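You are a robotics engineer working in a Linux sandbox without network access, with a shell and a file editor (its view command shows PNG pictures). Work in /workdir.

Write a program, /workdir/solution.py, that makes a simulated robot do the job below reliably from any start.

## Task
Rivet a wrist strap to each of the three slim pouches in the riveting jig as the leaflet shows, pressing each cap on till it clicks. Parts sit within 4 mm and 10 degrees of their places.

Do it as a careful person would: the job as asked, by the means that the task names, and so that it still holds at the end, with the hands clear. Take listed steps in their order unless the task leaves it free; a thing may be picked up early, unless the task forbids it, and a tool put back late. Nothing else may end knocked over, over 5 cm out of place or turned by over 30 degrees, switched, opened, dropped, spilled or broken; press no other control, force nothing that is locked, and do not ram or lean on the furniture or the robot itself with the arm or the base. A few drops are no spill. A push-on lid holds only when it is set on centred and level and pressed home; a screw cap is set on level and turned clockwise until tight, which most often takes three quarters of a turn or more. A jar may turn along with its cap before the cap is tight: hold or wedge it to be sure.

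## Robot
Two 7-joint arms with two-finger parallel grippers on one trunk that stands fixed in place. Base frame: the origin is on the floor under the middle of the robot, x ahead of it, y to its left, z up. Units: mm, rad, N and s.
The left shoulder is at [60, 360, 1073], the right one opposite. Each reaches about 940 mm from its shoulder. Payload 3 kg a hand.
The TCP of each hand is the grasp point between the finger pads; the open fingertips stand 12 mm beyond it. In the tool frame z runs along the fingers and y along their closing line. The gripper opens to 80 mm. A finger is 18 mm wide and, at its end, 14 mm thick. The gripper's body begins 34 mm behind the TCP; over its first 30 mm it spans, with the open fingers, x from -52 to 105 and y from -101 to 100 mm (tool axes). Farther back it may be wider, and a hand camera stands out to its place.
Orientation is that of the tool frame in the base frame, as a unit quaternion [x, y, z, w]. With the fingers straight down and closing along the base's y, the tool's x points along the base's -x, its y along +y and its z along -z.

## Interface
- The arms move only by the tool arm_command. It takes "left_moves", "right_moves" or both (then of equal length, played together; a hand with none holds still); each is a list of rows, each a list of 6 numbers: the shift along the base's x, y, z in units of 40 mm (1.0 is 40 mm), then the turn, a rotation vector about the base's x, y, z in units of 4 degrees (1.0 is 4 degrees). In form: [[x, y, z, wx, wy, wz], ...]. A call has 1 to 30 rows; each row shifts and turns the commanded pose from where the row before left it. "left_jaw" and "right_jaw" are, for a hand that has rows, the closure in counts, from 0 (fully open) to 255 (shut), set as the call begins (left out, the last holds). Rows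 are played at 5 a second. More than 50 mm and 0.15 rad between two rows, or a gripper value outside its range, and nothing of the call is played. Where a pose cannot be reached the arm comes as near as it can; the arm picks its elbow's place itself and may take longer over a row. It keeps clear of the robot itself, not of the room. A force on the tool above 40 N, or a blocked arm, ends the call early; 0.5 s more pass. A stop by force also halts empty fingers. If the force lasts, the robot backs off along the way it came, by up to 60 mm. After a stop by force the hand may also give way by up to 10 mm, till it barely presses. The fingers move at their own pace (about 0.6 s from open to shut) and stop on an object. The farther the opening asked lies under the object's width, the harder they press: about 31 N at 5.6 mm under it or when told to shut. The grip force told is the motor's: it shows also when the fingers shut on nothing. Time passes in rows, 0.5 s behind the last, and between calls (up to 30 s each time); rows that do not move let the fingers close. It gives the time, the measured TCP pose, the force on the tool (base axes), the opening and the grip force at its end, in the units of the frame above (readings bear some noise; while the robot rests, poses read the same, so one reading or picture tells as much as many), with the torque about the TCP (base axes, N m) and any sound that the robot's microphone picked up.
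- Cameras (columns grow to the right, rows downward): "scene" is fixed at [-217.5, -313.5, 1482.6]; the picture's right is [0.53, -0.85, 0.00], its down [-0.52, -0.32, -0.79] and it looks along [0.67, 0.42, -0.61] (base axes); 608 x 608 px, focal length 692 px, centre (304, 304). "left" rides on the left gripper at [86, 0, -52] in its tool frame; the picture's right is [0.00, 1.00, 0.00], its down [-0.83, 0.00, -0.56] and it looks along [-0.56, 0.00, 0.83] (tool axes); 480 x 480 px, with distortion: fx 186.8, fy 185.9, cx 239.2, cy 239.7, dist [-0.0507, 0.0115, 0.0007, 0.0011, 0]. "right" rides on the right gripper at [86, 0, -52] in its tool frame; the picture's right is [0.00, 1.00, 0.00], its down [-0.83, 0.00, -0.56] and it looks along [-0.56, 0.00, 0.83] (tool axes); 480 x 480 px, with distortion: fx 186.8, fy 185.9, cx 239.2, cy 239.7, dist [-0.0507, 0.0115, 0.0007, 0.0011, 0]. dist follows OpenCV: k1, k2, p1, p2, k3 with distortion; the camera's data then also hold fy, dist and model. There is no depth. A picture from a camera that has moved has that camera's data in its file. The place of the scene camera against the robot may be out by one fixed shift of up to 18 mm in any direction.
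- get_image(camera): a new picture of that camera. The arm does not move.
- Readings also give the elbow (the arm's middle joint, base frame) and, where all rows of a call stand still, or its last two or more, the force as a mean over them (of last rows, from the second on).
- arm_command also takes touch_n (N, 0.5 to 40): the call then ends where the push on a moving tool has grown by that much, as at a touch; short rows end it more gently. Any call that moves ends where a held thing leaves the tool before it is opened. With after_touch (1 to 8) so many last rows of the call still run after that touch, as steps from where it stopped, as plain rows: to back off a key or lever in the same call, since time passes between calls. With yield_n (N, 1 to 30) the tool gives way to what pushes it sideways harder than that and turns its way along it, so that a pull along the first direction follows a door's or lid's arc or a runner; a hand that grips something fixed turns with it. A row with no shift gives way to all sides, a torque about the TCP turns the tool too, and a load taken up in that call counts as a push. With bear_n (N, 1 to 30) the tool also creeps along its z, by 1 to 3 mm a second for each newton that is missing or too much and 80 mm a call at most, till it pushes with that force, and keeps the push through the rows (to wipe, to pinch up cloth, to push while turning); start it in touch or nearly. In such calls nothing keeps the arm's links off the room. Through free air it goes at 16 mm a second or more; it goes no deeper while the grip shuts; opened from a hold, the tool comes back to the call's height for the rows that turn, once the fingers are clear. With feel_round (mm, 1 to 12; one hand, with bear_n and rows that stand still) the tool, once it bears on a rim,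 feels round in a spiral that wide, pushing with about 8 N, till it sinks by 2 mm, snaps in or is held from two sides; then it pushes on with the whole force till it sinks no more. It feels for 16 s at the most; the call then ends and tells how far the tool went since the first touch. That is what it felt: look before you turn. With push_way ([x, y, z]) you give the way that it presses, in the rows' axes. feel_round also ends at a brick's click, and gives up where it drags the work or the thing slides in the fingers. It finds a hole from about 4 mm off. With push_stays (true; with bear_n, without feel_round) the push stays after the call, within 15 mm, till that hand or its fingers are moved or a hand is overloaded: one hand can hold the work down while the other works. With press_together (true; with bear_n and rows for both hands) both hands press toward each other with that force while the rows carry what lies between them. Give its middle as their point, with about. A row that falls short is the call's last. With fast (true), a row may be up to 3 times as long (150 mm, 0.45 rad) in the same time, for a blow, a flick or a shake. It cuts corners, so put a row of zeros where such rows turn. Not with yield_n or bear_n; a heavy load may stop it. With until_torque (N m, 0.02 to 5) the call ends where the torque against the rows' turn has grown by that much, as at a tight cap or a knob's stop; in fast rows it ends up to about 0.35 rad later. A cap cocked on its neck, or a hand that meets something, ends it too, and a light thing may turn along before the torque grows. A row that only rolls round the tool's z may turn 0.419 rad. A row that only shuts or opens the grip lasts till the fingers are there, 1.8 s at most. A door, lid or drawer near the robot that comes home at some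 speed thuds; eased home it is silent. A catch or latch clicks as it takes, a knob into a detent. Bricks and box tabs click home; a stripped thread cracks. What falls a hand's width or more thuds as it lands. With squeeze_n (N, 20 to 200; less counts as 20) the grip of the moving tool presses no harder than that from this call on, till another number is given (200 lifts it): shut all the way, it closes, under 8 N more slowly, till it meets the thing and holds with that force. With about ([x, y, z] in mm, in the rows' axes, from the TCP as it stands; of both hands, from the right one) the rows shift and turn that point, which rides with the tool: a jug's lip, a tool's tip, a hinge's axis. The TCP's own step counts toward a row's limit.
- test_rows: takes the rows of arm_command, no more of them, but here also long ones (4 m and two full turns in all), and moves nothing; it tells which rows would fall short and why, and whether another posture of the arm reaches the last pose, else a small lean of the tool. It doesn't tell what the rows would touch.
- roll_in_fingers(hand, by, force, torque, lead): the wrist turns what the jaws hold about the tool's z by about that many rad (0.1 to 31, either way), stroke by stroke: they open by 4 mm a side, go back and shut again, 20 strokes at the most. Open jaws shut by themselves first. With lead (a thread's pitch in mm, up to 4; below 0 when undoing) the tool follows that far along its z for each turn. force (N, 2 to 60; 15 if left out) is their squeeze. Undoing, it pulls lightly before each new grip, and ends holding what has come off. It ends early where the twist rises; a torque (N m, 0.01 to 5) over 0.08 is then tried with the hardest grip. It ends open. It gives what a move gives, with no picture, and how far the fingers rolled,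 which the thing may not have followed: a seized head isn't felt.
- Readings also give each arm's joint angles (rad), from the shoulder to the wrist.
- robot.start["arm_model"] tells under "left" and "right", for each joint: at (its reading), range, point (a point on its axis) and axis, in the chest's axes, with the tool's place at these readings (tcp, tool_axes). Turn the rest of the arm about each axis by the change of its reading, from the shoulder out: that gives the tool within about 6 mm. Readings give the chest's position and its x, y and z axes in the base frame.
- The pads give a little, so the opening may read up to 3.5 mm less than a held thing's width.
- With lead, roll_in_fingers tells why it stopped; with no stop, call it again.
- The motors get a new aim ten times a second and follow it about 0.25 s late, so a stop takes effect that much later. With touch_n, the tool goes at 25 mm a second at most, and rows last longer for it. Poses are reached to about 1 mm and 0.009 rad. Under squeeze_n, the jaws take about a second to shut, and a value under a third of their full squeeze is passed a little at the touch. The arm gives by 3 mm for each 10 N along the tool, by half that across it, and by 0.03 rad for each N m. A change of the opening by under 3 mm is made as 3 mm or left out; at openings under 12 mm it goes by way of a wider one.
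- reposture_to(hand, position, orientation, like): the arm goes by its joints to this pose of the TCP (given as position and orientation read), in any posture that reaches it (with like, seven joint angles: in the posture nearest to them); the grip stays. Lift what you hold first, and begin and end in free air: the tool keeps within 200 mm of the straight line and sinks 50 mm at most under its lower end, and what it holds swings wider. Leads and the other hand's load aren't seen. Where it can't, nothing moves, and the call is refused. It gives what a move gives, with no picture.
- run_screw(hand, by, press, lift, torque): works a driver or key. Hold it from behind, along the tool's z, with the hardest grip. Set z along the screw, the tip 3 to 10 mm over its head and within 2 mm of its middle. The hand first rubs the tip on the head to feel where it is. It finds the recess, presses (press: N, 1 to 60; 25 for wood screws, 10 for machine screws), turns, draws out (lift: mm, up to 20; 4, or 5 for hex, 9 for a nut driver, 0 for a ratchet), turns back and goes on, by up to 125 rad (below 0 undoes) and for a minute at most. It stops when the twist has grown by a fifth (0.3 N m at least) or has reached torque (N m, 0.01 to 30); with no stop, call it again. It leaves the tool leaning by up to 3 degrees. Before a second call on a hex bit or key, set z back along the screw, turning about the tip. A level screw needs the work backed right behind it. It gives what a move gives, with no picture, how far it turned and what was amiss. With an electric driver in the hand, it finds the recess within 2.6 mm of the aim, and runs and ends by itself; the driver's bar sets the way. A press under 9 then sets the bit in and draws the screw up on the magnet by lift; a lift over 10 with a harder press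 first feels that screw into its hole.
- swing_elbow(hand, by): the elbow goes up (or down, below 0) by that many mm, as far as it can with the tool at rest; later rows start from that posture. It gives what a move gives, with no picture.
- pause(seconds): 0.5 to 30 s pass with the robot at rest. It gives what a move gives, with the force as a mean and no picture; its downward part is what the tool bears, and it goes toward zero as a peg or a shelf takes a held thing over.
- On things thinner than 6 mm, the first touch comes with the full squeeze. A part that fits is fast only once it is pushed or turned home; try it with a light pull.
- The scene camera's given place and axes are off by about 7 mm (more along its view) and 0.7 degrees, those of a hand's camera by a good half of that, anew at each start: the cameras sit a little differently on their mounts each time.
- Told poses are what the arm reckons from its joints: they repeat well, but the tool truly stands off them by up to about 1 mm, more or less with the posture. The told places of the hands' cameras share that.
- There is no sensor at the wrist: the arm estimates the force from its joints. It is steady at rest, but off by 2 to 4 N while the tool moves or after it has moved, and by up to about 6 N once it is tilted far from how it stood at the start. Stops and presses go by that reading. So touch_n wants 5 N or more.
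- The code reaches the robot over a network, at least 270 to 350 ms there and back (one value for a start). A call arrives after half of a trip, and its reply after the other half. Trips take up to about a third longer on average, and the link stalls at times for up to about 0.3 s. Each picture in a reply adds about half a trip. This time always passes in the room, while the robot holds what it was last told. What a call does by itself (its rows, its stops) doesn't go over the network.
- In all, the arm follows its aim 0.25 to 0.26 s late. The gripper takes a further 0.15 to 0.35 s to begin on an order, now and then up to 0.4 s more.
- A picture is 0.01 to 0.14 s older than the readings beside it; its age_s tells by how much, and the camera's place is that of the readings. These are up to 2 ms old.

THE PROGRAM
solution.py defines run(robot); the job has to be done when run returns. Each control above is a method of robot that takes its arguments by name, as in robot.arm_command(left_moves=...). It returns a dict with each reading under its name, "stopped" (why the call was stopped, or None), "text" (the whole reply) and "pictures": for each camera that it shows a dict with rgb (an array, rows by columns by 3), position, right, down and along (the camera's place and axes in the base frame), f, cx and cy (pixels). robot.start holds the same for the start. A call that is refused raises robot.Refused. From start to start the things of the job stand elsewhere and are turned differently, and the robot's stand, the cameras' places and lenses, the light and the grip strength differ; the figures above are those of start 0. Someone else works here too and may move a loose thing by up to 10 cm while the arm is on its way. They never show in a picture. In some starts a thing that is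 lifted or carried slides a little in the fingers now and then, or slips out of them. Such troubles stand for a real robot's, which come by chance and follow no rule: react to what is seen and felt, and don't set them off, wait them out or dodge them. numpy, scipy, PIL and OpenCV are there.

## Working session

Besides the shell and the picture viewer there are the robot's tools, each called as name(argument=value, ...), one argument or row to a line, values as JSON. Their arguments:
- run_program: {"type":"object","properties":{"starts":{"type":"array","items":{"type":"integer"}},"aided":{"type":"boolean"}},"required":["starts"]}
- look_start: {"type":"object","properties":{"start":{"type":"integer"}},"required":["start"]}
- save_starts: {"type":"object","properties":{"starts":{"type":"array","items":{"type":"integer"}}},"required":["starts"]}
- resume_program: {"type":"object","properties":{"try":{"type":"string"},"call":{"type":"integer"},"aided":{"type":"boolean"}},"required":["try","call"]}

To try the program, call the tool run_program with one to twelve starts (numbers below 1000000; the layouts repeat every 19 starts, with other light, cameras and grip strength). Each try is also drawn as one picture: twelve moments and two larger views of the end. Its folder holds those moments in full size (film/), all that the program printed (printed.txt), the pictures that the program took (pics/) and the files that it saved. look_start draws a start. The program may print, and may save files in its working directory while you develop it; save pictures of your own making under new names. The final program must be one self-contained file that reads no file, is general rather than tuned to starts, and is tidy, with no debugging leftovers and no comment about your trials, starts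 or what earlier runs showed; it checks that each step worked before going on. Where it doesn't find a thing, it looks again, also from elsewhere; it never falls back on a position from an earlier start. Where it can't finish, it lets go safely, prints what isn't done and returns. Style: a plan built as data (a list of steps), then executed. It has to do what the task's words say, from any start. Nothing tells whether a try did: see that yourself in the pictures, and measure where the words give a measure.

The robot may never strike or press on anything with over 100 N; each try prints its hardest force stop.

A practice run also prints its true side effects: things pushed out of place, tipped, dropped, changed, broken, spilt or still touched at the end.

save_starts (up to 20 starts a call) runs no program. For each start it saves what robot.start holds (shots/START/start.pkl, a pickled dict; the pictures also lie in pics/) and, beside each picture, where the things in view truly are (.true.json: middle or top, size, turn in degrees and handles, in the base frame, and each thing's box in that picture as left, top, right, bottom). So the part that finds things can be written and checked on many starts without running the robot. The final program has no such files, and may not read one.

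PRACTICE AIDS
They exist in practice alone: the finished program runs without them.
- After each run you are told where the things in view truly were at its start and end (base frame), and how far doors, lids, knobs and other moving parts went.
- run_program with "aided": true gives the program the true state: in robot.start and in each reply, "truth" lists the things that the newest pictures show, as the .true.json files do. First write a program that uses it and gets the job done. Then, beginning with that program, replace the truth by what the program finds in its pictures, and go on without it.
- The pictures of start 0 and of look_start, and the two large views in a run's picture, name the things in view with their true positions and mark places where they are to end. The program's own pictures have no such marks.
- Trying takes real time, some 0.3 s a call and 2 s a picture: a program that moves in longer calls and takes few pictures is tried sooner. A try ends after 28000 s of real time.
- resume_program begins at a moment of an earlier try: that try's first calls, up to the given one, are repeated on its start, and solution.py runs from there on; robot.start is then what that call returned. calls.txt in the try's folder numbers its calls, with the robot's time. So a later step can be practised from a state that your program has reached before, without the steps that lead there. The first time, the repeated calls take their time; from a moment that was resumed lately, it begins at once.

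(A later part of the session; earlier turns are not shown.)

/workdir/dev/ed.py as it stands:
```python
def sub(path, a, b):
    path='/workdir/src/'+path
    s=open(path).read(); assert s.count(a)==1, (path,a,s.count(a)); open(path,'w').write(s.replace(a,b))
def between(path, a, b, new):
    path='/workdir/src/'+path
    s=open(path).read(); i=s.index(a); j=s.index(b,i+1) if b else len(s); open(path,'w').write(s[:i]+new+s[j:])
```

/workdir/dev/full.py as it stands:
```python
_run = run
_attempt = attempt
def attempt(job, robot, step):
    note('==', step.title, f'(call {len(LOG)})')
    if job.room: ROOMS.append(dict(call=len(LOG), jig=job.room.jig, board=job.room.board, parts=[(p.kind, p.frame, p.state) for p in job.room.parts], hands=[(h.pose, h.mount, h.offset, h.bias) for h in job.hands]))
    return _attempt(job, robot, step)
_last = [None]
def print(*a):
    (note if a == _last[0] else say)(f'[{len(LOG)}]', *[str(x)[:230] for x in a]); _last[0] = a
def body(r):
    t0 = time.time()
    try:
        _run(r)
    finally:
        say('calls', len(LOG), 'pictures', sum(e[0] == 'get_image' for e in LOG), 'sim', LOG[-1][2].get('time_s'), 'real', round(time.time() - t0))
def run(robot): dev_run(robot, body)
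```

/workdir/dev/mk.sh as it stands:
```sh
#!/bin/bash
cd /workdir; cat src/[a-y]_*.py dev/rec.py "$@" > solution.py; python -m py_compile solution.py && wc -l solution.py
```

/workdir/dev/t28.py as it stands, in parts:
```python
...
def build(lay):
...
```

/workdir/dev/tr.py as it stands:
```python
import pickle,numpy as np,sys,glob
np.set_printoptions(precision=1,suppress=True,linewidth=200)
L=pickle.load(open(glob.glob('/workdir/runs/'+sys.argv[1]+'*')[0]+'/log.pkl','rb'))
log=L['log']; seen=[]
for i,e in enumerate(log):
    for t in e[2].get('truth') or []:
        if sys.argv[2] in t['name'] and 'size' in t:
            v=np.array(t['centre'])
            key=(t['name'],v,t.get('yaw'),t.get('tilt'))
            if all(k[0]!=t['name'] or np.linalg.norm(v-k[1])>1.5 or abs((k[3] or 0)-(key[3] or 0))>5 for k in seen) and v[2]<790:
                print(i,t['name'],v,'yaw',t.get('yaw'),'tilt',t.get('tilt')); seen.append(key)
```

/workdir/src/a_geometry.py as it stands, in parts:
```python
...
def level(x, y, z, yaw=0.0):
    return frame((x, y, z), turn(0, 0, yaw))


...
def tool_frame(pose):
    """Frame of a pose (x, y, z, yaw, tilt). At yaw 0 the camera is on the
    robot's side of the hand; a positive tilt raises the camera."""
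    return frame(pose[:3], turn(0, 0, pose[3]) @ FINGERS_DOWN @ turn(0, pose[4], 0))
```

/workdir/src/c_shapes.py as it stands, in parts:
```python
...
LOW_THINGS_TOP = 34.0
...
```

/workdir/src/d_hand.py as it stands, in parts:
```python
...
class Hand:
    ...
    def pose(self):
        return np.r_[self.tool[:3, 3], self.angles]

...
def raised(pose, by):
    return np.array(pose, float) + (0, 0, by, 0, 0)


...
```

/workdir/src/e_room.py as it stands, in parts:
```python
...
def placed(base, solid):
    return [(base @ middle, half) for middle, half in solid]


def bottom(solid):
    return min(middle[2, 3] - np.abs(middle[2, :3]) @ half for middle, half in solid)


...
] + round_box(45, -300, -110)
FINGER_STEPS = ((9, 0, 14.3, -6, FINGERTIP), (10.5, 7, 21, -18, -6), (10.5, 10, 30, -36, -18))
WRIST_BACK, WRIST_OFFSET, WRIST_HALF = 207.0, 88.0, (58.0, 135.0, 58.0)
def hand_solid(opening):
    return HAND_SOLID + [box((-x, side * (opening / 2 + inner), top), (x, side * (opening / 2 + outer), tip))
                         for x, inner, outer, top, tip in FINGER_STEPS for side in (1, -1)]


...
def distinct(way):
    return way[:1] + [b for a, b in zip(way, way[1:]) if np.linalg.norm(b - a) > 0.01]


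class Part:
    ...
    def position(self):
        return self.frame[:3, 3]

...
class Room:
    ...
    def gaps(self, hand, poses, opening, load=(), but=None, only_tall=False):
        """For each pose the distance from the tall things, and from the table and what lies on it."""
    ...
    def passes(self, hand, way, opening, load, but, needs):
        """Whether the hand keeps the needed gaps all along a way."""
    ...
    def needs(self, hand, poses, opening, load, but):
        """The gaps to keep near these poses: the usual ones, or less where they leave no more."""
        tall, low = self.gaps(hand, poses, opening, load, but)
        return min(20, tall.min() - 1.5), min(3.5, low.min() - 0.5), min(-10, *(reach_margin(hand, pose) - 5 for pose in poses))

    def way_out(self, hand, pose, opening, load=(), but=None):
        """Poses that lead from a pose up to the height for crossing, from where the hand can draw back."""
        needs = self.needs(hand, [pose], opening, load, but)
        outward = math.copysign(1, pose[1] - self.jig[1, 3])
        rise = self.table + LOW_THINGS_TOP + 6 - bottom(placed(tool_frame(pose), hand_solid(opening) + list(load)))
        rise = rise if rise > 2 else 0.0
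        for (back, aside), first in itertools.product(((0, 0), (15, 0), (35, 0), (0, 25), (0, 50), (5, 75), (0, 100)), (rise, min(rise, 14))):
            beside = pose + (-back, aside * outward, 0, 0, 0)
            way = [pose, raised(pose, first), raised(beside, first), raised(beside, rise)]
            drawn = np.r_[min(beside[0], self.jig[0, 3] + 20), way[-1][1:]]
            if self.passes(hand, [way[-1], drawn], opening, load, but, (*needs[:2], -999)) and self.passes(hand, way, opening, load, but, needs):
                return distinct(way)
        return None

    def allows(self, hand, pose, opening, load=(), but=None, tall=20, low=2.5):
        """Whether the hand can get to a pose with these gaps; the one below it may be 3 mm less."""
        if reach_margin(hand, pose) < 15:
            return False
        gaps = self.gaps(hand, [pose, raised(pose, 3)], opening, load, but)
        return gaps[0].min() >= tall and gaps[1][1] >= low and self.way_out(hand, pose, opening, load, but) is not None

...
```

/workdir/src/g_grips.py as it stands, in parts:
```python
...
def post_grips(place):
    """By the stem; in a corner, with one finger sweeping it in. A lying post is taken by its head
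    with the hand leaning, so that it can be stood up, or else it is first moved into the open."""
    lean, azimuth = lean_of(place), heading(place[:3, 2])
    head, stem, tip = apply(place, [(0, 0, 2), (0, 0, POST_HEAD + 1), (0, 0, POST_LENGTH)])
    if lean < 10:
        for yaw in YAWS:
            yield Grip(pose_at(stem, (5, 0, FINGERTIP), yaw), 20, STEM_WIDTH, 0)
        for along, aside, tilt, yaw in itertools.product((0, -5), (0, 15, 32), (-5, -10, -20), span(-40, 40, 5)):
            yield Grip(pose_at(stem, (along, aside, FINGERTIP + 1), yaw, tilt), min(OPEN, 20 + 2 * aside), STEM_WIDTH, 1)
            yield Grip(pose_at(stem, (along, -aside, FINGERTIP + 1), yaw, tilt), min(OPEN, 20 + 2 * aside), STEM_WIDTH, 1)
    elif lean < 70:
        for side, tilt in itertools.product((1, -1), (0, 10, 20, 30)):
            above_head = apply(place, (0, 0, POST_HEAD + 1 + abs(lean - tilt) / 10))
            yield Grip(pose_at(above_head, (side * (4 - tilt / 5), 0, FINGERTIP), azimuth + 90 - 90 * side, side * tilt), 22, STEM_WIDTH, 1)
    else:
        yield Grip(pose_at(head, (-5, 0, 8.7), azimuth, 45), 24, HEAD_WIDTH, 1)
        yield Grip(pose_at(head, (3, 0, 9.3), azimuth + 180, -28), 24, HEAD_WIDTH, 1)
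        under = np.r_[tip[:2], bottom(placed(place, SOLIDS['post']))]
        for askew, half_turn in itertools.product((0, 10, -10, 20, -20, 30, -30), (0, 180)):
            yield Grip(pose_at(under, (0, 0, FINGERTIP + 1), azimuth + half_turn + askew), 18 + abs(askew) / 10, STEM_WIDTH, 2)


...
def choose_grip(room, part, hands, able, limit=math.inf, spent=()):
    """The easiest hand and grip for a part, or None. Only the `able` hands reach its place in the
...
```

```bash
cd /workdir/dev && python - <<'E'
from ed import *
between('e_room.py',"    def way_out(","    def allows(",'''    def way_out(self, hand, pose, opening, load=(), but=None):
        """Poses that lead from a pose up to the height for crossing, from where the hand can draw back."""
        tall, low, reach = self.needs(hand, [pose], opening, load, but)
        outward = math.copysign(1, pose[1] - self.jig[1, 3])
        rise = self.table + LOW_THINGS_TOP + 6 - bottom(placed(tool_frame(pose), hand_solid(opening) + list(load)))
        rise = rise if rise > 2 else 0.0
        for squeeze, (back, aside), first in itertools.product((0, 3.5), SIDESTEPS, (rise, min(rise, 13))):
            beside = pose + (-back, aside * outward, 0, 0, 0)
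            way = [pose, raised(pose, first), raised(beside, first), raised(beside, rise)]
            drawn = np.r_[min(beside[0], self.jig[0, 3] + 20), way[-1][1:]]
            if self.passes(hand, [way[-1], drawn], opening, load, but, (tall - squeeze, low, -math.inf)) \\
                    and self.passes(hand, way, opening, load, but, (tall - squeeze, low, reach)):
                return distinct(way)
        return None

''')
sub('e_room.py',"FINGER_STEPS =","SIDESTEPS = ((0, 0), (15, 0), (35, 0), (0, 25), (0, 50), (5, 75), (0, 100))\nFINGER_STEPS =")
sub('g_grips.py',"(0, -5), (0, 15, 32), (-5","(0, -5), (0, 15, 34), (-5")
E
cat > t29.py <<'E'
from t28 import *
room,V,d=build(6); J=np.r_[room.jig[:3,3],0,0]
p=[p for p in room.parts if p.kind=='post' and abs(p.position[0]-J[0]-193)<3][0]
room.parts=[q for q in room.parts if q.kind!='post' or q is p]
h,g=choose_grip(room,p,[R,L],[R,L]); print(g)
w=room.way_out(h,g.pose,g.opening,(),p); print(np.array(w)-J, room.gaps(h,w,g.opening,(),p))
# coverage of the corner
for y in (-222,-230,-240,-255,-270,-290,-320,-400,-440,-460):
    row=''
    for x in (60,80,100,120,140,160,180,195,210):
        room.parts=[p]; room.board=None; p.frame=level(J[0]+x,J[1]+y,J[2]); c=choose_grip(room,p,[R],[R]); row+=f'{c[1].grade if c else "-":>3}'
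    print(y,row)
E
time python t29.py | cut -c1-260
```

```text
Grip(pose=array([ 691.63, -106.86,  756.28,  -20.  ,   -5.  ]), opening=80.0, width=3.4, grade=1)
[[ 175.95 -271.04   16.51  -20.     -5.  ]
 [ 175.95 -271.04   29.51  -20.     -5.  ]
 [ 175.95 -321.04   29.51  -20.     -5.  ]
 [ 175.95 -321.04   52.74  -20.     -5.  ]] (array([ 3.73, -0.75,  4.46,  4.46]), array([ 3.78, 10.  , 10.  , 10.  ]))
-222   0  1  1  -  -  -  -  -  -
-230   0  1  1  1  -  -  -  -  -
-240   0  0  1  1  1  -  -  1  -
-255   0  0  1  1  1  1  1  1  -
-270   0  0  0  0  1  1  1  1  -
-290   0  0  0  0  1  1  1  1  -
-320   0  0  0  0  0  0  1  1  -
-400   0  0  0  0  0  1  1  1  -
-440   0  0  0  0  0  1  1  1  -
-460   0  0  0  0  1  1  1  -  -
real	0m25.010s
user	0m20.387s
sys	0m3.573s
```

```bash
cd /workdir && dev/mk.sh dev/full.py
```

```text
1700 solution.py
```

run_program(
  starts=[63,66,74,72,62,68,58,71,73,75,70,67],
  aided=true,
)

```text
start 63: the program ran to its end; ended at 310 s after 162 calls; force stops 1, the hardest at 58 N; side effects: none; picture: runs/023_start63/film.png
truly, at the start (base frame, mm): rivet post middle [709.0, -77.0, 747.0], turned 76.0 degrees; slim pouch middle [453.0, 379.0, 751.0], turned -167.0 degrees; short strap tab middle [484.0, -90.0, 763.0], turned -180.0 degrees; rivet post middle [506.0, -267.0, 747.0], turned 166.0 degrees; slim pouch middle [447.0, 494.0, 751.0], turned -170.0 degrees; short strap tab middle [484.0, -140.0, 763.0], turned -180.0 degrees; rivet post middle [550.0, -261.0, 747.0], turned 176.0 degrees; slim pouch middle [435.0, 617.0, 751.0], turned -27.0 degrees; short strap tab middle [484.0, -190.0, 763.0], turned -180.0 degrees; rivet cap middle [602.0, -90.0, 763.0], turned -90.0 degrees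; rivet cap middle [602.0, -140.0, 763.0], turned -90.0 degrees; rivet cap middle [602.0, -190.0, 763.0], turned -90.0 degrees; strap leaflet middle [684.0, 165.0, 888.0], turned -90.0 degrees; short wrist strap middle [394.0, -190.0, 751.0]; rivet board middle [540.0, -140.0, 751.0], turned -90.0 degrees; riveting jig middle [515.0, 165.0, 754.0], turned -90.0 degrees
truly, at the end (base frame, mm): slim pouch middle [533.0, 270.0, 761.0], turned 179.0 degrees; short strap tab middle [447.0, 259.0, 765.0], turned -180.0 degrees; rivet post middle [506.0, -267.0, 747.0], turned 166.0 degrees; slim pouch middle [447.0, 494.0, 751.0], turned -170.0 degrees; short strap tab middle [484.0, -140.0, 763.0], turned -180.0 degrees; slim pouch middle [435.0, 617.0, 751.0], turned -27.0 degrees; short strap tab middle [484.0, -190.0, 763.0], turned -180.0 degrees; rivet cap middle [470.0, 260.0, 770.0], turned -90.0 degrees; rivet cap middle [602.0, -140.0, 763.0], turned -90.0 degrees; rivet cap middle [602.0, -190.0, 763.0], turned -90.0 degrees; short wrist strap middle [358.0, 259.0, 752.0]; short wrist strap middle [394.0, -190.0, 751.0]
[111] set a post into the middle anvil: no post can be got at
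[111] set a post into the right anvil: no post can be got at
[163] Not done: set a post into the middle anvil; set a post into the right anvil; lay a pouch over the middle post; lay a pouch over the right post; lay a strap tab over the middle post; lay a strap tab over the right post; set a cap o
calls 163 pictures 51 sim 310.2 real 283

start 66: the program ran to its end; ended at 736 s after 371 calls; force stops 0; side effects: none; picture: runs/023_start66/film.png
truly, at the start (base frame, mm): rivet post middle [446.0, 125.0, 747.0], turned 178.0 degrees; slim pouch middle [623.0, 352.0, 751.0], turned -170.0 degrees; short strap tab middle [507.0, -112.0, 763.0], turned 174.0 degrees; rivet post middle [693.0, -265.0, 747.0], turned 60.0 degrees; slim pouch middle [717.0, 494.0, 751.0], turned 102.0 degrees; short strap tab middle [502.0, -162.0, 763.0], turned 174.0 degrees; rivet post middle [809.0, -139.0, 747.0], turned 49.0 degrees; slim pouch middle [528.0, 519.0, 751.0], turned -109.0 degrees; short strap tab middle [497.0, -211.0, 763.0], turned 174.0 degrees; rivet cap middle [625.0, -124.0, 763.0], turned -96.0 degrees; rivet cap middle [620.0, -173.0, 763.0], turned -96.0 degrees; rivet cap middle [615.0, -223.0, 763.0], turned -96.0 degrees; strap leaflet middle [785.0, 115.0, 888.0], turned -90.0 degrees; riveting jig middle [615.0, 115.0, 754.0], turned -90.0 degrees; rivet board middle [558.0, -167.0, 751.0], turned -96.0 degrees; short wrist strap middle [408.0, -203.0, 749.0]
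truly, at the end (base frame, mm): slim pouch middle [633.0, 220.0, 761.0], turned 179.0 degrees; short strap tab middle [546.0, 211.0, 765.0], turned 179.0 degrees; slim pouch middle [633.0, 30.0, 761.0], turned 179.0 degrees; short strap tab middle [547.0, 115.0, 765.0], turned -179.0 degrees; rivet post middle [570.0, 20.0, 764.0], turned 33.0 degrees; slim pouch middle [633.0, 125.0, 761.0], turned 180.0 degrees; short strap tab middle [548.0, 19.0, 765.0], turned -179.0 degrees; rivet cap middle [569.0, 210.0, 770.0], turned -96.0 degrees; rivet cap middle [570.0, 115.0, 770.0], turned -174.0 degrees; rivet cap middle [570.0, 20.0, 770.0], turned -97.0 degrees; short wrist strap middle [457.0, 212.0, 752.0]
[372] All three straps are riveted.
calls 372 pictures 68 sim 736.1 real 766

start 74: the program ran to its end; ended at 1355 s after 799 calls; force stops 0; side effects: none; picture: runs/023_start74/film.png
truly, at the start (base frame, mm): rivet post middle [565.0, -39.0, 744.0], turned 52.0 degrees; slim pouch middle [474.0, 385.0, 751.0], turned -14.0 degrees; short strap tab middle [484.0, -90.0, 763.0], turned -180.0 degrees; rivet post middle [546.0, -17.0, 747.0], turned -124.0 degrees; slim pouch middle [499.0, 487.0, 751.0], turned -179.0 degrees; short strap tab middle [484.0, -140.0, 763.0], turned -180.0 degrees; rivet post middle [557.0, -272.0, 747.0], turned -51.0 degrees; slim pouch middle [570.0, 621.0, 751.0], turned 174.0 degrees; short strap tab middle [484.0, -190.0, 763.0], turned -180.0 degrees; rivet cap middle [602.0, -90.0, 763.0], turned -90.0 degrees; rivet cap middle [602.0, -140.0, 763.0], turned -90.0 degrees; rivet cap middle [602.0, -190.0, 763.0], turned -90.0 degrees; strap leaflet middle [684.0, 165.0, 888.0],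 turned -90.0 degrees; riveting jig middle [515.0, 165.0, 754.0], turned -90.0 degrees; rivet board middle [540.0, -140.0, 751.0], turned -90.0 degrees; short wrist strap middle [394.0, -190.0, 751.0]
truly, at the end (base frame, mm): slim pouch middle [532.0, 270.0, 761.0], turned 179.0 degrees; short strap tab middle [447.0, 260.0, 765.0], turned 179.0 degrees; slim pouch middle [533.0, 175.0, 761.0], turned 179.0 degrees; short strap tab middle [448.0, 165.0, 765.0], turned 180.0 degrees; rivet post middle [470.0, 165.0, 764.0], turned -38.0 degrees; slim pouch middle [533.0, 80.0, 761.0], turned 179.0 degrees; short strap tab middle [448.0, 70.0, 765.0], turned -179.0 degrees; rivet cap middle [470.0, 260.0, 770.0], turned -62.0 degrees; rivet cap middle [465.0, 167.0, 773.0], turned -92.0 degrees; rivet cap middle [470.0, 70.0, 770.0], turned -90.0 degrees; short wrist strap middle [358.0, 261.0, 752.0]
[221] lay a pouch over the left post: the pouch does not sit in the fingers as it should
[433] lay a pouch over the right post: the pouch does not go over its post
[673] set a cap on the middle post: the cap does not go onto its post
[710] press the middle cap till it clicks: the cap did not click
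[800] Not done: press the middle cap till it clicks
calls 800 pictures 97 sim 1354.7 real 1571

start 72: the program ran to its end; ended at 845 s after 471 calls; force stops 1, the hardest at 85 N; side effects: none; picture: runs/023_start72/film.png
truly, at the start (base frame, mm): rivet post middle [415.0, -9.0, 749.0], turned 69.0 degrees; slim pouch middle [352.0, 403.0, 751.0], turned 10.0 degrees; short strap tab middle [370.0, -44.0, 763.0], turned 168.0 degrees; rivet post middle [556.0, -151.0, 747.0], turned -87.0 degrees; slim pouch middle [571.0, 466.0, 751.0], turned -10.0 degrees; short strap tab middle [359.0, -93.0, 763.0], turned 168.0 degrees; rivet post middle [605.0, -122.0, 747.0], turned -2.0 degrees; slim pouch middle [537.0, 564.0, 751.0], turned -177.0 degrees; short strap tab middle [348.0, -142.0, 763.0], turned 168.0 degrees; rivet cap middle [485.0, -69.0, 763.0], turned -102.0 degrees; rivet cap middle [475.0, -118.0, 763.0], turned -102.0 degrees; rivet cap middle [464.0, -167.0, 763.0], turned -102.0 degrees; strap leaflet middle [634.0, 165.0, 888.0], turned -90.0 degrees; riveting jig middle [465.0, 165.0, 754.0], turned -90.0 degrees; rivet board middle [414.0, -105.0, 751.0], turned -102.0 degrees; short wrist strap middle [261.0, -123.0, 750.0]
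truly, at the end (base frame, mm): slim pouch middle [482.0, 270.0, 761.0], turned 180.0 degrees; short strap tab middle [397.0, 260.0, 765.0], turned -180.0 degrees; rivet post middle [420.0, 165.0, 764.0], turned -103.0 degrees; slim pouch middle [482.0, 177.0, 761.0], turned -179.0 degrees; short strap tab middle [398.0, 165.0, 765.0], turned 180.0 degrees; slim pouch middle [482.0, 80.0, 761.0], turned 179.0 degrees; short strap tab middle [398.0, 70.0, 765.0], turned -179.0 degrees; rivet cap middle [420.0, 260.0, 770.0], turned -103.0 degrees; rivet cap middle [420.0, 165.0, 770.0], turned -104.0 degrees; rivet cap middle [420.0, 71.0, 770.0], turned -110.0 degrees; short wrist strap middle [308.0, 260.0, 752.0]
[210] lay a pouch over the right post: no pouch can be got at
[472] All three straps are riveted.
calls 472 pictures 131 sim 844.6 real 802

start 62: the program ran to its end; ended at 564 s after 301 calls; force stops 1, the hardest at 40 N; side effects: none; picture: runs/023_start62/film.png
truly, at the start (base frame, mm): rivet post middle [565.0, -326.0, 747.0], turned -68.0 degrees; slim pouch middle [482.0, 323.0, 751.0], turned 180.0 degrees; short strap tab middle [415.0, -150.0, 763.0], turned 177.0 degrees; rivet post middle [519.0, -103.0, 744.0], turned -49.0 degrees; slim pouch middle [593.0, 452.0, 751.0], turned -174.0 degrees; short strap tab middle [413.0, -200.0, 763.0], turned 177.0 degrees; rivet post middle [306.0, -24.0, 747.0], turned -64.0 degrees; slim pouch middle [559.0, 586.0, 751.0], turned -74.0 degrees; short strap tab middle [410.0, -250.0, 763.0], turned 177.0 degrees; rivet cap middle [533.0, -155.0, 763.0], turned -93.0 degrees; rivet cap middle [531.0, -205.0, 763.0], turned -93.0 degrees; rivet cap middle [529.0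, -255.0, 763.0], turned -93.0 degrees; strap leaflet middle [634.0, 115.0, 888.0], turned -90.0 degrees; rivet board middle [469.0, -202.0, 751.0], turned -93.0 degrees; riveting jig middle [465.0, 115.0, 754.0], turned -90.0 degrees; short wrist strap middle [321.0, -246.0, 751.0]
truly, at the end (base frame, mm): rivet post middle [420.0, 115.0, 764.0], turned -64.0 degrees; slim pouch middle [483.0, 220.0, 761.0], turned 180.0 degrees; rivet post middle [420.0, 21.0, 764.0], turned -34.0 degrees; slim pouch middle [482.0, 127.0, 761.0], turned -179.0 degrees; slim pouch middle [482.0, 30.0, 761.0], turned 179.0 degrees; rivet cap middle [420.0, 210.0, 770.0], turned -96.0 degrees; short wrist strap middle [308.0, 211.0, 752.0]
[302] All three straps are riveted.
calls 302 pictures 64 sim 563.6 real 548

start 68: the program ran to its end; ended at 454 s after 249 calls; force stops 0; side effects: none; picture: runs/023_start68/film.png
truly, at the start (base frame, mm): rivet post middle [453.0, -121.0, 756.0], turned 152.0 degrees; slim pouch middle [481.0, 342.0, 751.0], turned -167.0 degrees; short strap tab middle [362.0, -158.0, 763.0], turned -174.0 degrees; rivet post middle [530.0, -150.0, 744.0], turned 115.0 degrees; slim pouch middle [641.0, 444.0, 751.0], turned -174.0 degrees; short strap tab middle [367.0, -208.0, 763.0], turned -174.0 degrees; rivet post middle [582.0, -78.0, 747.0], turned -61.0 degrees; slim pouch middle [577.0, 576.0, 751.0], turned 52.0 degrees; short strap tab middle [372.0, -257.0, 763.0], turned -174.0 degrees; rivet cap middle [480.0, -146.0, 763.0], turned -84.0 degrees; rivet cap middle [485.0, -196.0, 763.0], turned -84.0 degrees; rivet cap middle [490.0, -246.0, 763.0], turned -84.0 degrees; strap leaflet middle [684.0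, 115.0, 888.0], turned -90.0 degrees; riveting jig middle [515.0, 115.0, 754.0], turned -90.0 degrees; rivet board middle [423.0, -202.0, 751.0], turned -84.0 degrees; short wrist strap middle [285.0, -266.0, 744.0]
truly, at the end (base frame, mm): rivet post middle [470.0, 210.0, 764.0], turned 160.0 degrees; slim pouch middle [532.0, 221.0, 761.0], turned 180.0 degrees; rivet post middle [530.0, -150.0, 744.0], turned 115.0 degrees; slim pouch middle [568.0, 437.0, 751.0], turned -173.0 degrees; rivet post middle [470.0, 115.0, 764.0], turned -102.0 degrees; slim pouch middle [533.0, 125.0, 761.0], turned 179.0 degrees; short strap tab middle [372.0, -257.0, 763.0], turned -174.0 degrees; rivet cap middle [490.0, -246.0, 763.0], turned -84.0 degrees; short wrist strap middle [285.0, -266.0, 744.0]; short wrist strap middle [358.0, 210.0, 752.0]; rivet board middle [423.0, -202.0, 751.0], turned -84.0 degrees
[134] set a post into the right anvil: no post can be got at
[250] Not done: set a post into the right anvil; lay a pouch over the right post; lay a strap tab over the right post; set a cap on the right post; press the right cap till it clicks
calls 250 pictures 72 sim 454.1 real 420

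start 58: the program ran to its end; ended at 726 s after 416 calls; force stops 0; side effects: none; picture: runs/023_start58/film.png
truly, at the start (base frame, mm): rivet post middle [650.0, -149.0, 747.0], turned -57.0 degrees; slim pouch middle [415.0, 443.0, 751.0], turned 172.0 degrees; short strap tab middle [406.0, -29.0, 763.0], turned -180.0 degrees; rivet post middle [314.0, 167.0, 747.0], turned 14.0 degrees; slim pouch middle [513.0, 532.0, 751.0], turned -179.0 degrees; short strap tab middle [406.0, -79.0, 763.0], turned -180.0 degrees; rivet post middle [488.0, -233.0, 747.0], turned 4.0 degrees; slim pouch middle [399.0, 722.0, 751.0], turned -176.0 degrees; short strap tab middle [406.0, -129.0, 763.0], turned -180.0 degrees; rivet cap middle [524.0, -29.0, 763.0], turned -90.0 degrees; rivet cap middle [524.0, -79.0, 763.0], turned -90.0 degrees; rivet cap middle [524.0, -129.0, 763.0], turned -90.0 degrees; strap leaflet middle [634.0, 215.0, 888.0], turned -90.0 degrees; riveting jig middle [465.0, 215.0, 754.0], turned -90.0 degrees; rivet board middle [462.0, -79.0, 751.0], turned -90.0 degrees; short wrist strap middle [316.0, -129.0, 751.0]
truly, at the end (base frame, mm): rivet post middle [420.0, 120.0, 764.0], turned -98.0 degrees; slim pouch middle [482.0, 320.0, 761.0], turned 180.0 degrees; short strap tab middle [397.0, 310.0, 765.0], turned 180.0 degrees; slim pouch middle [483.0, 225.0, 761.0], turned 179.0 degrees; short strap tab middle [397.0, 215.0, 765.0], turned -180.0 degrees; slim pouch middle [483.0, 130.0, 761.0], turned 180.0 degrees; short strap tab middle [398.0, 119.0, 765.0], turned -180.0 degrees; rivet cap middle [420.0, 310.0, 770.0], turned -85.0 degrees; rivet cap middle [420.0, 215.0, 770.0], turned -90.0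 degrees; rivet cap middle [420.0, 120.0, 770.0], turned -85.0 degrees; short wrist strap middle [308.0, 311.0, 752.0]; short wrist strap middle [308.0, 215.0, 752.0]; riveting jig middle [465.0, 215.0, 754.0], turned -90.0 degrees
[109] lay a pouch over the left post: a pouch was no longer where it had been
[417] All three straps are riveted.
calls 417 pictures 84 sim 725.7 real 751

start 71: the program ran to its end; ended at 641 s after 339 calls; force stops 0; side effects: none; picture: runs/023_start71/film.png
truly, at the start (base frame, mm): rivet post middle [646.0, -184.0, 747.0], turned -153.0 degrees; slim pouch middle [410.0, 338.0, 751.0], turned -170.0 degrees; short strap tab middle [389.0, -173.0, 763.0], turned 180.0 degrees; rivet post middle [478.0, -254.0, 756.0], turned 6.0 degrees; slim pouch middle [563.0, 436.0, 751.0], turned -4.0 degrees; short strap tab middle [389.0, -223.0, 763.0], turned 180.0 degrees; rivet post middle [611.0, -226.0, 747.0], turned 158.0 degrees; slim pouch middle [385.0, 611.0, 751.0], turned 18.0 degrees; short strap tab middle [389.0, -273.0, 763.0], turned 180.0 degrees; rivet cap middle [508.0, -174.0, 763.0], turned -90.0 degrees; rivet cap middle [507.0, -224.0, 763.0], turned -90.0 degrees; rivet cap middle [507.0, -274.0, 763.0], turned -90.0 degrees; strap leaflet middle [634.0, 115.0, 888.0], turned -90.0 degrees; riveting jig middle [465.0, 115.0, 754.0], turned -90.0 degrees; rivet board middle [445.0, -224.0, 751.0], turned -90.0 degrees; short wrist strap middle [299.0, -273.0, 751.0]
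truly, at the end (base frame, mm): rivet post middle [420.0, 20.0, 764.0], turned -85.0 degrees; slim pouch middle [483.0, 220.0, 761.0], turned 179.0 degrees; slim pouch middle [482.0, 125.0, 761.0], turned 179.0 degrees; rivet post middle [420.0, 115.0, 764.0], turned 165.0 degrees; slim pouch middle [483.0, 30.0, 761.0], turned 179.0 degrees; short wrist strap middle [309.0, 210.0, 752.0]; rivet board middle [445.0, -224.0, 751.0], turned -90.0 degrees
[340] All three straps are riveted.
calls 340 pictures 64 sim 641.3 real 637

start 73: the program ran to its end; ended at 658 s after 352 calls; force stops 1, the hardest at 40 N; side effects: none; picture: runs/023_start73/film.png
truly, at the start (base frame, mm): rivet post middle [554.0, -28.0, 747.0], turned 43.0 degrees; slim pouch middle [402.0, 446.0, 751.0], turned -180.0 degrees; short strap tab middle [345.0, -10.0, 763.0], turned -173.0 degrees; rivet post middle [626.0, -167.0, 747.0], turned 106.0 degrees; slim pouch middle [491.0, 532.0, 751.0], turned 168.0 degrees; short strap tab middle [351.0, -60.0, 763.0], turned -173.0 degrees; rivet post middle [555.0, -170.0, 747.0], turned 74.0 degrees; slim pouch middle [532.0, 678.0, 751.0], turned 19.0 degrees; short strap tab middle [357.0, -110.0, 763.0], turned -173.0 degrees; rivet cap middle [463.0, 4.0, 763.0], turned -83.0 degrees; rivet cap middle [469.0, -45.0, 763.0], turned -83.0 degrees; rivet cap middle [475.0, -95.0, 763.0], turned -83.0 degrees; strap leaflet middle [635.0, 215.0, 888.0], turned -90.0 degrees; riveting jig middle [465.0, 215.0, 754.0], turned -90.0 degrees; rivet board middle [407.0, -53.0, 751.0], turned -83.0 degrees; short wrist strap middle [269.0, -120.0, 750.0]
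truly, at the end (base frame, mm): slim pouch middle [483.0, 320.0, 761.0], turned 180.0 degrees; short strap tab middle [398.0, 310.0, 765.0], turned -180.0 degrees; rivet post middle [420.0, 120.0, 764.0], turned 109.0 degrees; slim pouch middle [483.0, 130.0, 761.0], turned 179.0 degrees; short strap tab middle [397.0, 215.0, 765.0], turned -180.0 degrees; slim pouch middle [482.0, 225.0, 761.0], turned 179.0 degrees; short strap tab middle [398.0, 120.0, 765.0], turned 180.0 degrees; rivet cap middle [420.0, 310.0, 770.0], turned -82.0 degrees; rivet cap middle [420.0, 215.0, 770.0], turned -82.0 degrees; rivet cap middle [420.0, 120.0, 770.0], turned -81.0 degrees; short wrist strap middle [309.0, 309.0, 752.0]; short wrist strap middle [307.0, 215.0, 752.0]; riveting jig middle [465.0, 215.0, 754.0], turned -90.0 degrees
[313] set a cap on the right post: the right arm did not arrive (out of reach)
[353] All three straps are riveted.
calls 353 pictures 81 sim 657.4 real 630

start 75: the program ran to its end; ended at 926 s after 531 calls; force stops 0; side effects: none; picture: runs/023_start75/film.png
truly, at the start (base frame, mm): rivet post middle [732.0, -26.0, 747.0], turned -34.0 degrees; slim pouch middle [495.0, 490.0, 751.0], turned 174.0 degrees; short strap tab middle [480.0, -5.0, 763.0], turned 175.0 degrees; rivet post middle [623.0, -91.0, 756.0], turned 2.0 degrees; slim pouch middle [462.0, 601.0, 751.0], turned 171.0 degrees; short strap tab middle [476.0, -55.0, 763.0], turned 175.0 degrees; rivet post middle [601.0, 82.0, 747.0], turned -34.0 degrees; slim pouch middle [590.0, 768.0, 751.0], turned 69.0 degrees; short strap tab middle [472.0, -104.0, 763.0], turned 175.0 degrees; rivet cap middle [598.0, -15.0, 763.0], turned -95.0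 degrees; rivet cap middle [594.0, -64.0, 763.0], turned -95.0 degrees; rivet cap middle [590.0, -114.0, 763.0], turned -95.0 degrees; rivet board middle [533.0, -59.0, 751.0], turned -95.0 degrees; strap leaflet middle [734.0, 265.0, 888.0], turned -90.0 degrees; short wrist strap middle [383.0, -97.0, 751.0]; riveting jig middle [565.0, 265.0, 754.0], turned -90.0 degrees
truly, at the end (base frame, mm): slim pouch middle [582.0, 370.0, 761.0], turned 179.0 degrees; short strap tab middle [497.0, 361.0, 765.0], turned 180.0 degrees; slim pouch middle [583.0, 275.0, 761.0], turned 179.0 degrees; short strap tab middle [498.0, 265.0, 765.0], turned -180.0 degrees; slim pouch middle [583.0, 180.0, 761.0], turned 179.0 degrees; short strap tab middle [498.0, 170.0, 765.0], turned -180.0 degrees; rivet cap middle [520.0, 265.0, 770.0], turned -96.0 degrees; rivet cap middle [520.0, 170.0, 770.0], turned -93.0 degrees; short wrist strap middle [408.0, 361.0, 752.0]; short wrist strap middle [409.0, 265.0, 752.0]
[166] set a post into the right anvil: the right arm did not arrive (out of reach)
[532] All three straps are riveted.
calls 532 pictures 99 sim 925.8 real 968

start 70: the program ran to its end; ended at 589 s after 326 calls; force stops 0; side effects: none; picture: runs/023_start70/film.png
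truly, at the start (base frame, mm): rivet post middle [387.0, -340.0, 747.0], turned -50.0 degrees; slim pouch middle [481.0, 300.0, 751.0], turned -170.0 degrees; short strap tab middle [484.0, -190.0, 763.0], turned -180.0 degrees; rivet post middle [622.0, -383.0, 747.0], turned 11.0 degrees; slim pouch middle [496.0, 404.0, 751.0], turned 171.0 degrees; short strap tab middle [484.0, -240.0, 763.0], turned -180.0 degrees; rivet post middle [346.0, 45.0, 747.0], turned 59.0 degrees; slim pouch middle [628.0, 534.0, 751.0], turned -10.0 degrees; short strap tab middle [484.0, -290.0, 763.0], turned -180.0 degrees; rivet cap middle [602.0, -190.0, 763.0], turned -90.0 degrees; rivet cap middle [602.0, -240.0, 763.0], turned -90.0 degrees; rivet cap middle [602.0, -290.0, 763.0], turned -90.0 degrees; strap leaflet middle [685.0, 65.0, 888.0], turned -90.0 degrees; riveting jig middle [515.0, 65.0, 754.0], turned -90.0 degrees; short wrist strap middle [394.0, -290.0, 751.0]; short wrist strap middle [394.0, -190.0, 751.0]
truly, at the end (base frame, mm): rivet post middle [470.0, 65.0, 764.0], turned -44.0 degrees; slim pouch middle [532.0, 171.0, 761.0], turned 179.0 degrees; rivet post middle [470.0, -29.0, 764.0], turned 16.0 degrees; slim pouch middle [533.0, -19.0, 761.0], turned 179.0 degrees; slim pouch middle [533.0, 75.0, 761.0], turned 179.0 degrees; rivet cap middle [469.0, 160.0, 770.0], turned -90.0 degrees; rivet cap middle [470.0, 65.0, 770.0], turned -90.0 degrees
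[327] All three straps are riveted.
calls 327 pictures 76 sim 588.6 real 597

start 67: the program ran to its end; ended at 621 s after 330 calls; force stops 0; side effects: none; picture: runs/023_start67/film.png
truly, at the start (base frame, mm): rivet post middle [417.0, -228.0, 747.0], turned 27.0 degrees; slim pouch middle [489.0, 389.0, 751.0], turned -4.0 degrees; short strap tab middle [571.0, -119.0, 763.0], turned 168.0 degrees; rivet post middle [550.0, -16.0, 747.0], turned 148.0 degrees; slim pouch middle [477.0, 511.0, 751.0], turned -167.0 degrees; short strap tab middle [560.0, -168.0, 763.0], turned 168.0 degrees; rivet post middle [712.0, -163.0, 756.0], turned -92.0 degrees; slim pouch middle [679.0, 549.0, 751.0], turned 69.0 degrees; short strap tab middle [549.0, -217.0, 763.0], turned 168.0 degrees; rivet cap middle [686.0, -144.0, 763.0], turned -102.0 degrees; rivet cap middle [676.0, -193.0, 763.0], turned -102.0 degrees; rivet cap middle [665.0, -242.0, 763.0], turned -102.0 degrees; strap leaflet middle [734.0, 165.0, 888.0], turned -90.0 degrees; riveting jig middle [565.0, 165.0, 754.0], turned -90.0 degrees; rivet board middle [615.0, -180.0, 751.0], turned -102.0 degrees; short wrist strap middle [462.0, -198.0, 751.0]
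truly, at the end (base frame, mm): rivet post middle [520.0, 165.0, 764.0], turned 15.0 degrees; slim pouch middle [583.0, 270.0, 761.0], turned 180.0 degrees; short strap tab middle [498.0, 260.0, 765.0], turned 180.0 degrees; slim pouch middle [582.0, 175.0, 761.0], turned 180.0 degrees; short strap tab middle [498.0, 165.0, 765.0], turned -180.0 degrees; slim pouch middle [583.0, 80.0, 761.0], turned 179.0 degrees; short strap tab middle [498.0, 70.0, 765.0], turned -180.0 degrees; rivet cap middle [520.0, 260.0, 770.0], turned -106.0 degrees; rivet cap middle [520.0, 165.0, 770.0], turned -103.0 degrees; rivet cap middle [520.0, 70.0, 770.0], turned -115.0 degrees; short wrist strap middle [408.0, 260.0, 752.0]
[84] set a post into the middle anvil: the fingers did not get the post
[331] All three straps are riveted.
calls 331 pictures 67 sim 620.9 real 638
```

```bash
cd /workdir; for s in 72 63 73; do echo "--- $s"; grep -v '  fit' runs/023_start$s/notes.txt | grep -B5 -A3 'passed its limit' | cut -c1-215; done; python dev/tr.py 023_start63 post
```

```text
--- 72
  #121 t=229.3 r [526.9, -202.2, 755.4] F [-0.3, -0.5, -0.4] w 20.2 {'touch_n': 8}  
  #122 t=231.5 r [526.6, -202.6, 754.9] F [-0.3, 0.1, -1.0] w 3.6 {'right_jaw': 255}  
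  #123 t=232.9 r [526.4, -202.4, 794.8] F [1.9, 1.4, -0.6] w 3.6   
  #124 t=236.8 r [423.9, 69.2, 795.4] F [0.3, 0.5, -0.9] w 3.6   
  #126 t=238.9 r [424.6, 69.5, 775.3] F [0.4, -0.9, -0.8] w 3.6   
  #127 t=242.1 r [425.7, 69.9, 771.4] F [0.1, 1.3, 0.1] w 3.6 {'bear_n': 8, 'feel_round': 3} stopped in row 3 (right hand): the force on the tool passed its limit at 85 N (the readings are from after the stop); the 
height post -2.9 off [1.4  0.51] right
  #128 t=243.7 r [425.7, 69.9, 771.4] F [0.1, 1.6, -0.7] w 22.4 {'right_jaw': 185}  
  #129 t=245.3 r [425.4, 70.2, 795.3] F [-0.1, 0.2, -1.8] w 22.4   
--- 63
  #156 t=300.9 l [469.7, 259.0, 787.2] F [-2.2, 1.6, 3.2] w 0.0 {'touch_n': 5} stopped in row 11 (left hand): the force on the tool changed by as much as was asked; the commanded pose now lies on the row's line, as 
press touch 47.779490004036916
  #157 t=302.1 l [469.6, 259.1, 786.8] F [-1.0, 1.7, 7.2] w 0.0   
  #158 t=303.4 l [469.9, 259.1, 786.4] F [-2.1, 0.6, 10.9] w 0.0   
  #159 t=304.7 l [470.1, 259.3, 786.3] F [-1.2, 0.6, 11.8] w 0.0   
  #160 t=305.9 l [470.7, 259.5, 785.9] F [-0.5, -0.6, 2.5] w 0.0  stopped in row 2 (left hand): the force on the tool passed its limit at 58 N (the readings are from after the stop); the commanded pose is now the me
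pressed True 6.0 [-0.5 -0.6  2.5]
  #161 t=307.5 l [470.1, 259.1, 807.6] F [0.4, -1.9, -0.5] w 0.0   
== clear the hands (call 162)
--- 73
  #275 t=520.5 l [420.8, 309.8, 787.0] F [-0.4, -0.3, 4.2] w 0.0   
  #276 t=521.8 l [420.7, 310.1, 786.8] F [-0.4, -0.6, 7.4] w 0.0   
  #277 t=523.0 l [421.2, 309.5, 786.6] F [-0.6, -0.8, 10.9] w 0.0   
  #278 t=524.2 l [421.5, 309.1, 786.4] F [-0.5, -0.4, 15.2] w 0.0   
  #279 t=525.5 l [422.0, 309.2, 786.2] F [-0.9, -0.5, 19.1] w 0.0   
  #280 t=526.7 l [421.5, 309.1, 786.0] F [-0.4, -1.0, 2.4] w 0.0  stopped in row 2 (left hand): the force on the tool passed its limit at 40 N (the readings are from after the stop); the commanded pose is now the me
pressed True 9.0 [-0.4 -1.   2.4]
  #281 t=528.4 l [421.5, 309.3, 810.7] F [0.0, -0.1, -0.4] w 0.0   
== set a cap on the middle post (call 282)
0 rivet post [709. -77. 747.] yaw 76.0 tilt 0
0 rivet post [ 506. -267.  747.] yaw 166.0 tilt 0
0 rivet post [ 550. -261.  747.] yaw 176.0 tilt 0
85 rivet post [ 549. -261.  787.] yaw 170.0 tilt 0
86 rivet post [ 482. -262.  788.] yaw 125.0 tilt 0
87 rivet post [ 480. -261.  772.] yaw 125.0 tilt 0
88 rivet post [ 480. -261.  747.] yaw 125.0 tilt 0
104 rivet post [470. 260. 787.] yaw 125.0 tilt 0
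106 rivet post [471. 261. 768.] yaw 125.0 tilt 0
107 rivet post [470. 260. 764.] yaw 131.0 tilt 0
```

```bash
cd /workdir && grep -h 'passed its limit' runs/0*/notes.txt | sed -E 's/.*w ([0-9.]+) (\{[^}]*\})?.*limit at ([0-9]+) N.*/\1 \2 \3/' | sort | uniq -c; grep -h '^pressed' runs/02[0-3]*/notes.txt | awk '{print $2,$3}' | sort | uniq -c; grep -v '  fit' runs/023_start66/notes.txt | grep -B4 '^pressed' | cut -c1-150; grep -h '^height post' runs/02[0-3]*/notes.txt | tr -d '[]' | awk '{printf "%s(%s,%s)%s ", $3,$5,$6,substr($7,1,1)}'
```

```text
      3 2  40
      1 2  58
      2 3  40
      1 3  85
      2 9  40
      6 False 13.5
      9 True 10.5
      4 True 12.0
      8 True 6.0
     15 True 7.5
     13 True 9.0
  #296 t=586.2 l [571.9, 208.9, 786.2] F [-1.9, -1.4, 11.4] w 0.0   
  #297 t=587.5 l [572.2, 209.3, 786.1] F [-1.9, -2.1, 13.4] w 0.0   
  #298 t=588.8 l [572.3, 209.2, 786.0] F [-1.9, -1.8, 15.4] w 0.0   
  #299 t=590.1 l [572.0, 208.8, 785.3] F [-2.4, -1.4, 18.7] w 0.0   {'heard': 'snap'}
pressed True 10.5 [-2.4 -1.4 18.7]
--
  #343 t=685.0 l [571.4, 113.9, 786.5] F [-2.2, -1.9, 13.0] w 0.0   
  #344 t=686.3 l [571.6, 113.4, 786.4] F [-2.4, -0.8, 15.0] w 0.0   
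  #345 t=687.5 l [571.7, 113.7, 786.3] F [-3.0, -1.5, 17.0] w 0.0   
  #346 t=688.8 l [571.4, 113.4, 785.2] F [-3.6, -0.1, 20.2] w 0.0   {'heard': 'snap'}
pressed True 10.5 [-3.6 -0.1 20.2]
--
  #366 t=726.6 r [570.6, 19.7, 786.7] F [0.5, 0.8, 5.8] w 0.0   
  #367 t=727.9 r [570.6, 19.7, 786.6] F [0.6, 0.7, 7.4] w 0.0   
  #368 t=729.2 r [571.0, 19.9, 786.3] F [0.5, 0.7, 10.8] w 0.0   
  #369 t=730.5 r [571.4, 20.3, 785.5] F [-0.9, 0.2, 11.8] w 0.0   {'heard': 'snap'}
pressed True 7.5 [-0.9  0.2 11.8]
-2.9(-2.5,-0.82) -3.8(1.65,-0.05) -2.8(-0.79,-0.44) -3.1(0.44,-0.29) -3.7(0.27,-0.7) -3.5(0.49,-0.12) -3.4(0.56,-0.14) -2.1(-1.79,0.15) -3.6(0.8,0.46) -4.4(0.24,0.27)l -3.3(0.29,-0.6)r -3.6(0.69,-0.59)r -2.7(-0.29,-0.88)r -3.1(-0.18,0.63)r -3.2(0.02,-0.05)r -3.4(0.43,-0.35)r -2.8(-0.25,-0.24)r -4.4(0.76,-0.1)r -3.5(-0.54,-0.4)l -2.7(0.03,-0.45)r -4.2(1.05,0.4)l -3.2(0.28,-0.66)r -3.3(0.47,-0.32)r -4.0(0.46,-1.18)r -2.6(-0.44,0.52)r -2.7(-0.94,-0.01)r -2.1(-0.97,-0.89)l -2.5(-1.05,-0.91)l -2.8(-0.66,0.36)l -3.8(0.04,-0.24)r -3.5(-0.1,-0.74)l -2.2(-1.01,-0.34)r -2.6(-0.92,0.08)r -2.1(-1.12,-0.64)r -3.3(-0.29,-0.79)r -2.7(-0.29,-0.56)r -3.2(0.25,-0.44)r -3.9(0.55,0.27)r -2.8(-1.28,-0.27)r -2.7(-0.1,-0.38)r -4.1(1.11,-0.94)r -3.5(-0.08,-0.38)l -3.5(0.85,-0.72)r -2.9(1.4,0.51)r -3.3(0.88,0.94)l -3.1(-0.31,-0.79)r -3.5(0.75,-0.65)r -3.5(0.,0.6)l -3.8(1.24,-0.19)r -3.7(-0.07,0.73)l -4.4(0.18,0.83)l -3.1(-0.77,-0.54)l -3.0(-0.82,0.01)l 
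```

```bash
cd /workdir && for s in 63 68; do echo "--- $s"; grep -v '  fit\|^  #\|height\|pouch' runs/023_start$s/notes.txt | cut -c1-170 | uniq | head -24; done
```

```text
--- 63
== find the jig (call 1)
== calibrate the left camera (call 5)
calibrated left [515.28 165.43 739.92] 0.7412756035662142
== calibrate the right camera (call 22)
calibrated right [516.06 164.77 735.85] 0.5466158364175875
== find the posts, tabs and caps (call 29)
examined post [ 549.67 -261.54  739.92] -> [ 550.19 -260.8   739.92] 0 0 0.5189946767622128
examined post [468.1  363.88 761.92] -> [466.81 357.45 769.  ] -30 109 0.2887543228885709
examined post [ 506.17 -266.08  739.92] -> [ 505.09 -267.6   739.92] 0 0 0.3734568507621489
examined post [442.61 351.86 761.92] -> [445.4  353.37 764.12] 60 41 0.26867879809880807
examined post [492.07 390.91 761.92] -> [499.37 386.21 768.13] 0 109 0.38420284365204077
examined post [517.53 434.43 739.92] -> [515.3  430.76 739.92] 0 0 0.16036491234531855
== set a post into the left anvil (call 80)
grip post [ 550.19 -260.8   739.92] right Grip(pose=array([ 555.19, -260.8 ,  755.92,    0.  ,    0.  ]), opening=20, width=3.4, grade=1)
examined post [ 482.11 -261.02  739.92] -> [ 481.81 -260.25  739.92] 0 0 0.5020082180589845
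grip post [ 481.81 -260.25  739.92] left Grip(pose=array([ 486.81, -260.25,  755.92,    0.  ,    0.  ]), opening=20, width=3.4, grade=0)
== set a post into the middle anvil (call 111)
[111] set a post into the middle anvil: no post can be got at
== set a post into the middle anvil (call 111)
[111] set a post into the middle anvil: no post can be got at
== set a post into the middle anvil (call 111)
[111] set a post into the middle anvil: no post can be got at
== set a post into the middle anvil (call 111)
[111] set a post into the middle anvil: no post can be got at
--- 68
== find the jig (call 1)
== calibrate the left camera (call 5)
calibrated left [515.19 116.11 740.92] 0.7483312106958212
== calibrate the right camera (call 22)
calibrated right [516.62 115.37 739.47] 0.7632575172171976
== find the posts, tabs and caps (call 30)
examined post [468.14 317.6  762.92] -> [460.46 315.86 769.86] -165 109 0.29482520323401346
examined post [493.64 337.11 762.92] -> [486.66 332.04 768.58] -150 109 0.2978770305817231
examined post [519.13 356.61 762.92] -> [517.27 355.9  766.47] -140 44 0.3281577077767513
examined post [540.13 347.62 762.92] -> [532.33 345.11 769.73] 165 109 0.37625358047552154
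examined post [495.14 322.11 762.92] -> [493.49 320.1  768.8 ] -45 109 0.30894314227591385
== set a post into the left anvil (call 73)
grip post [ 452.62 -119.74  749.92] right Grip(pose=array([ 457.62, -119.74,  765.92,    0.  ,    0.  ]), opening=20, width=3.4, grade=0)
== set a post into the middle anvil (call 86)
grip post [581.48 -76.28 740.92] right Grip(pose=array([585.31, -73.07, 756.92,  40.  ,   0.  ]), opening=20, width=3.4, grade=0)
== set a post into the right anvil (call 99)
examined post [711.11 431.66 762.92] -> [705.11 426.61 767.42] 0 43 0.4865244190516617
examined post [708.1  470.66 762.92] -> [702.6  474.6  767.37] 0 40 0.533697149817676
[134] set a post into the right anvil: no post can be got at
== set a post into the right anvil (call 134)
[134] set a post into the right anvil: no post can be got at
== set a post into the right anvil (call 134)
[134] set a post into the right anvil: no post can be got at
== set a post into the right anvil (call 134)
```

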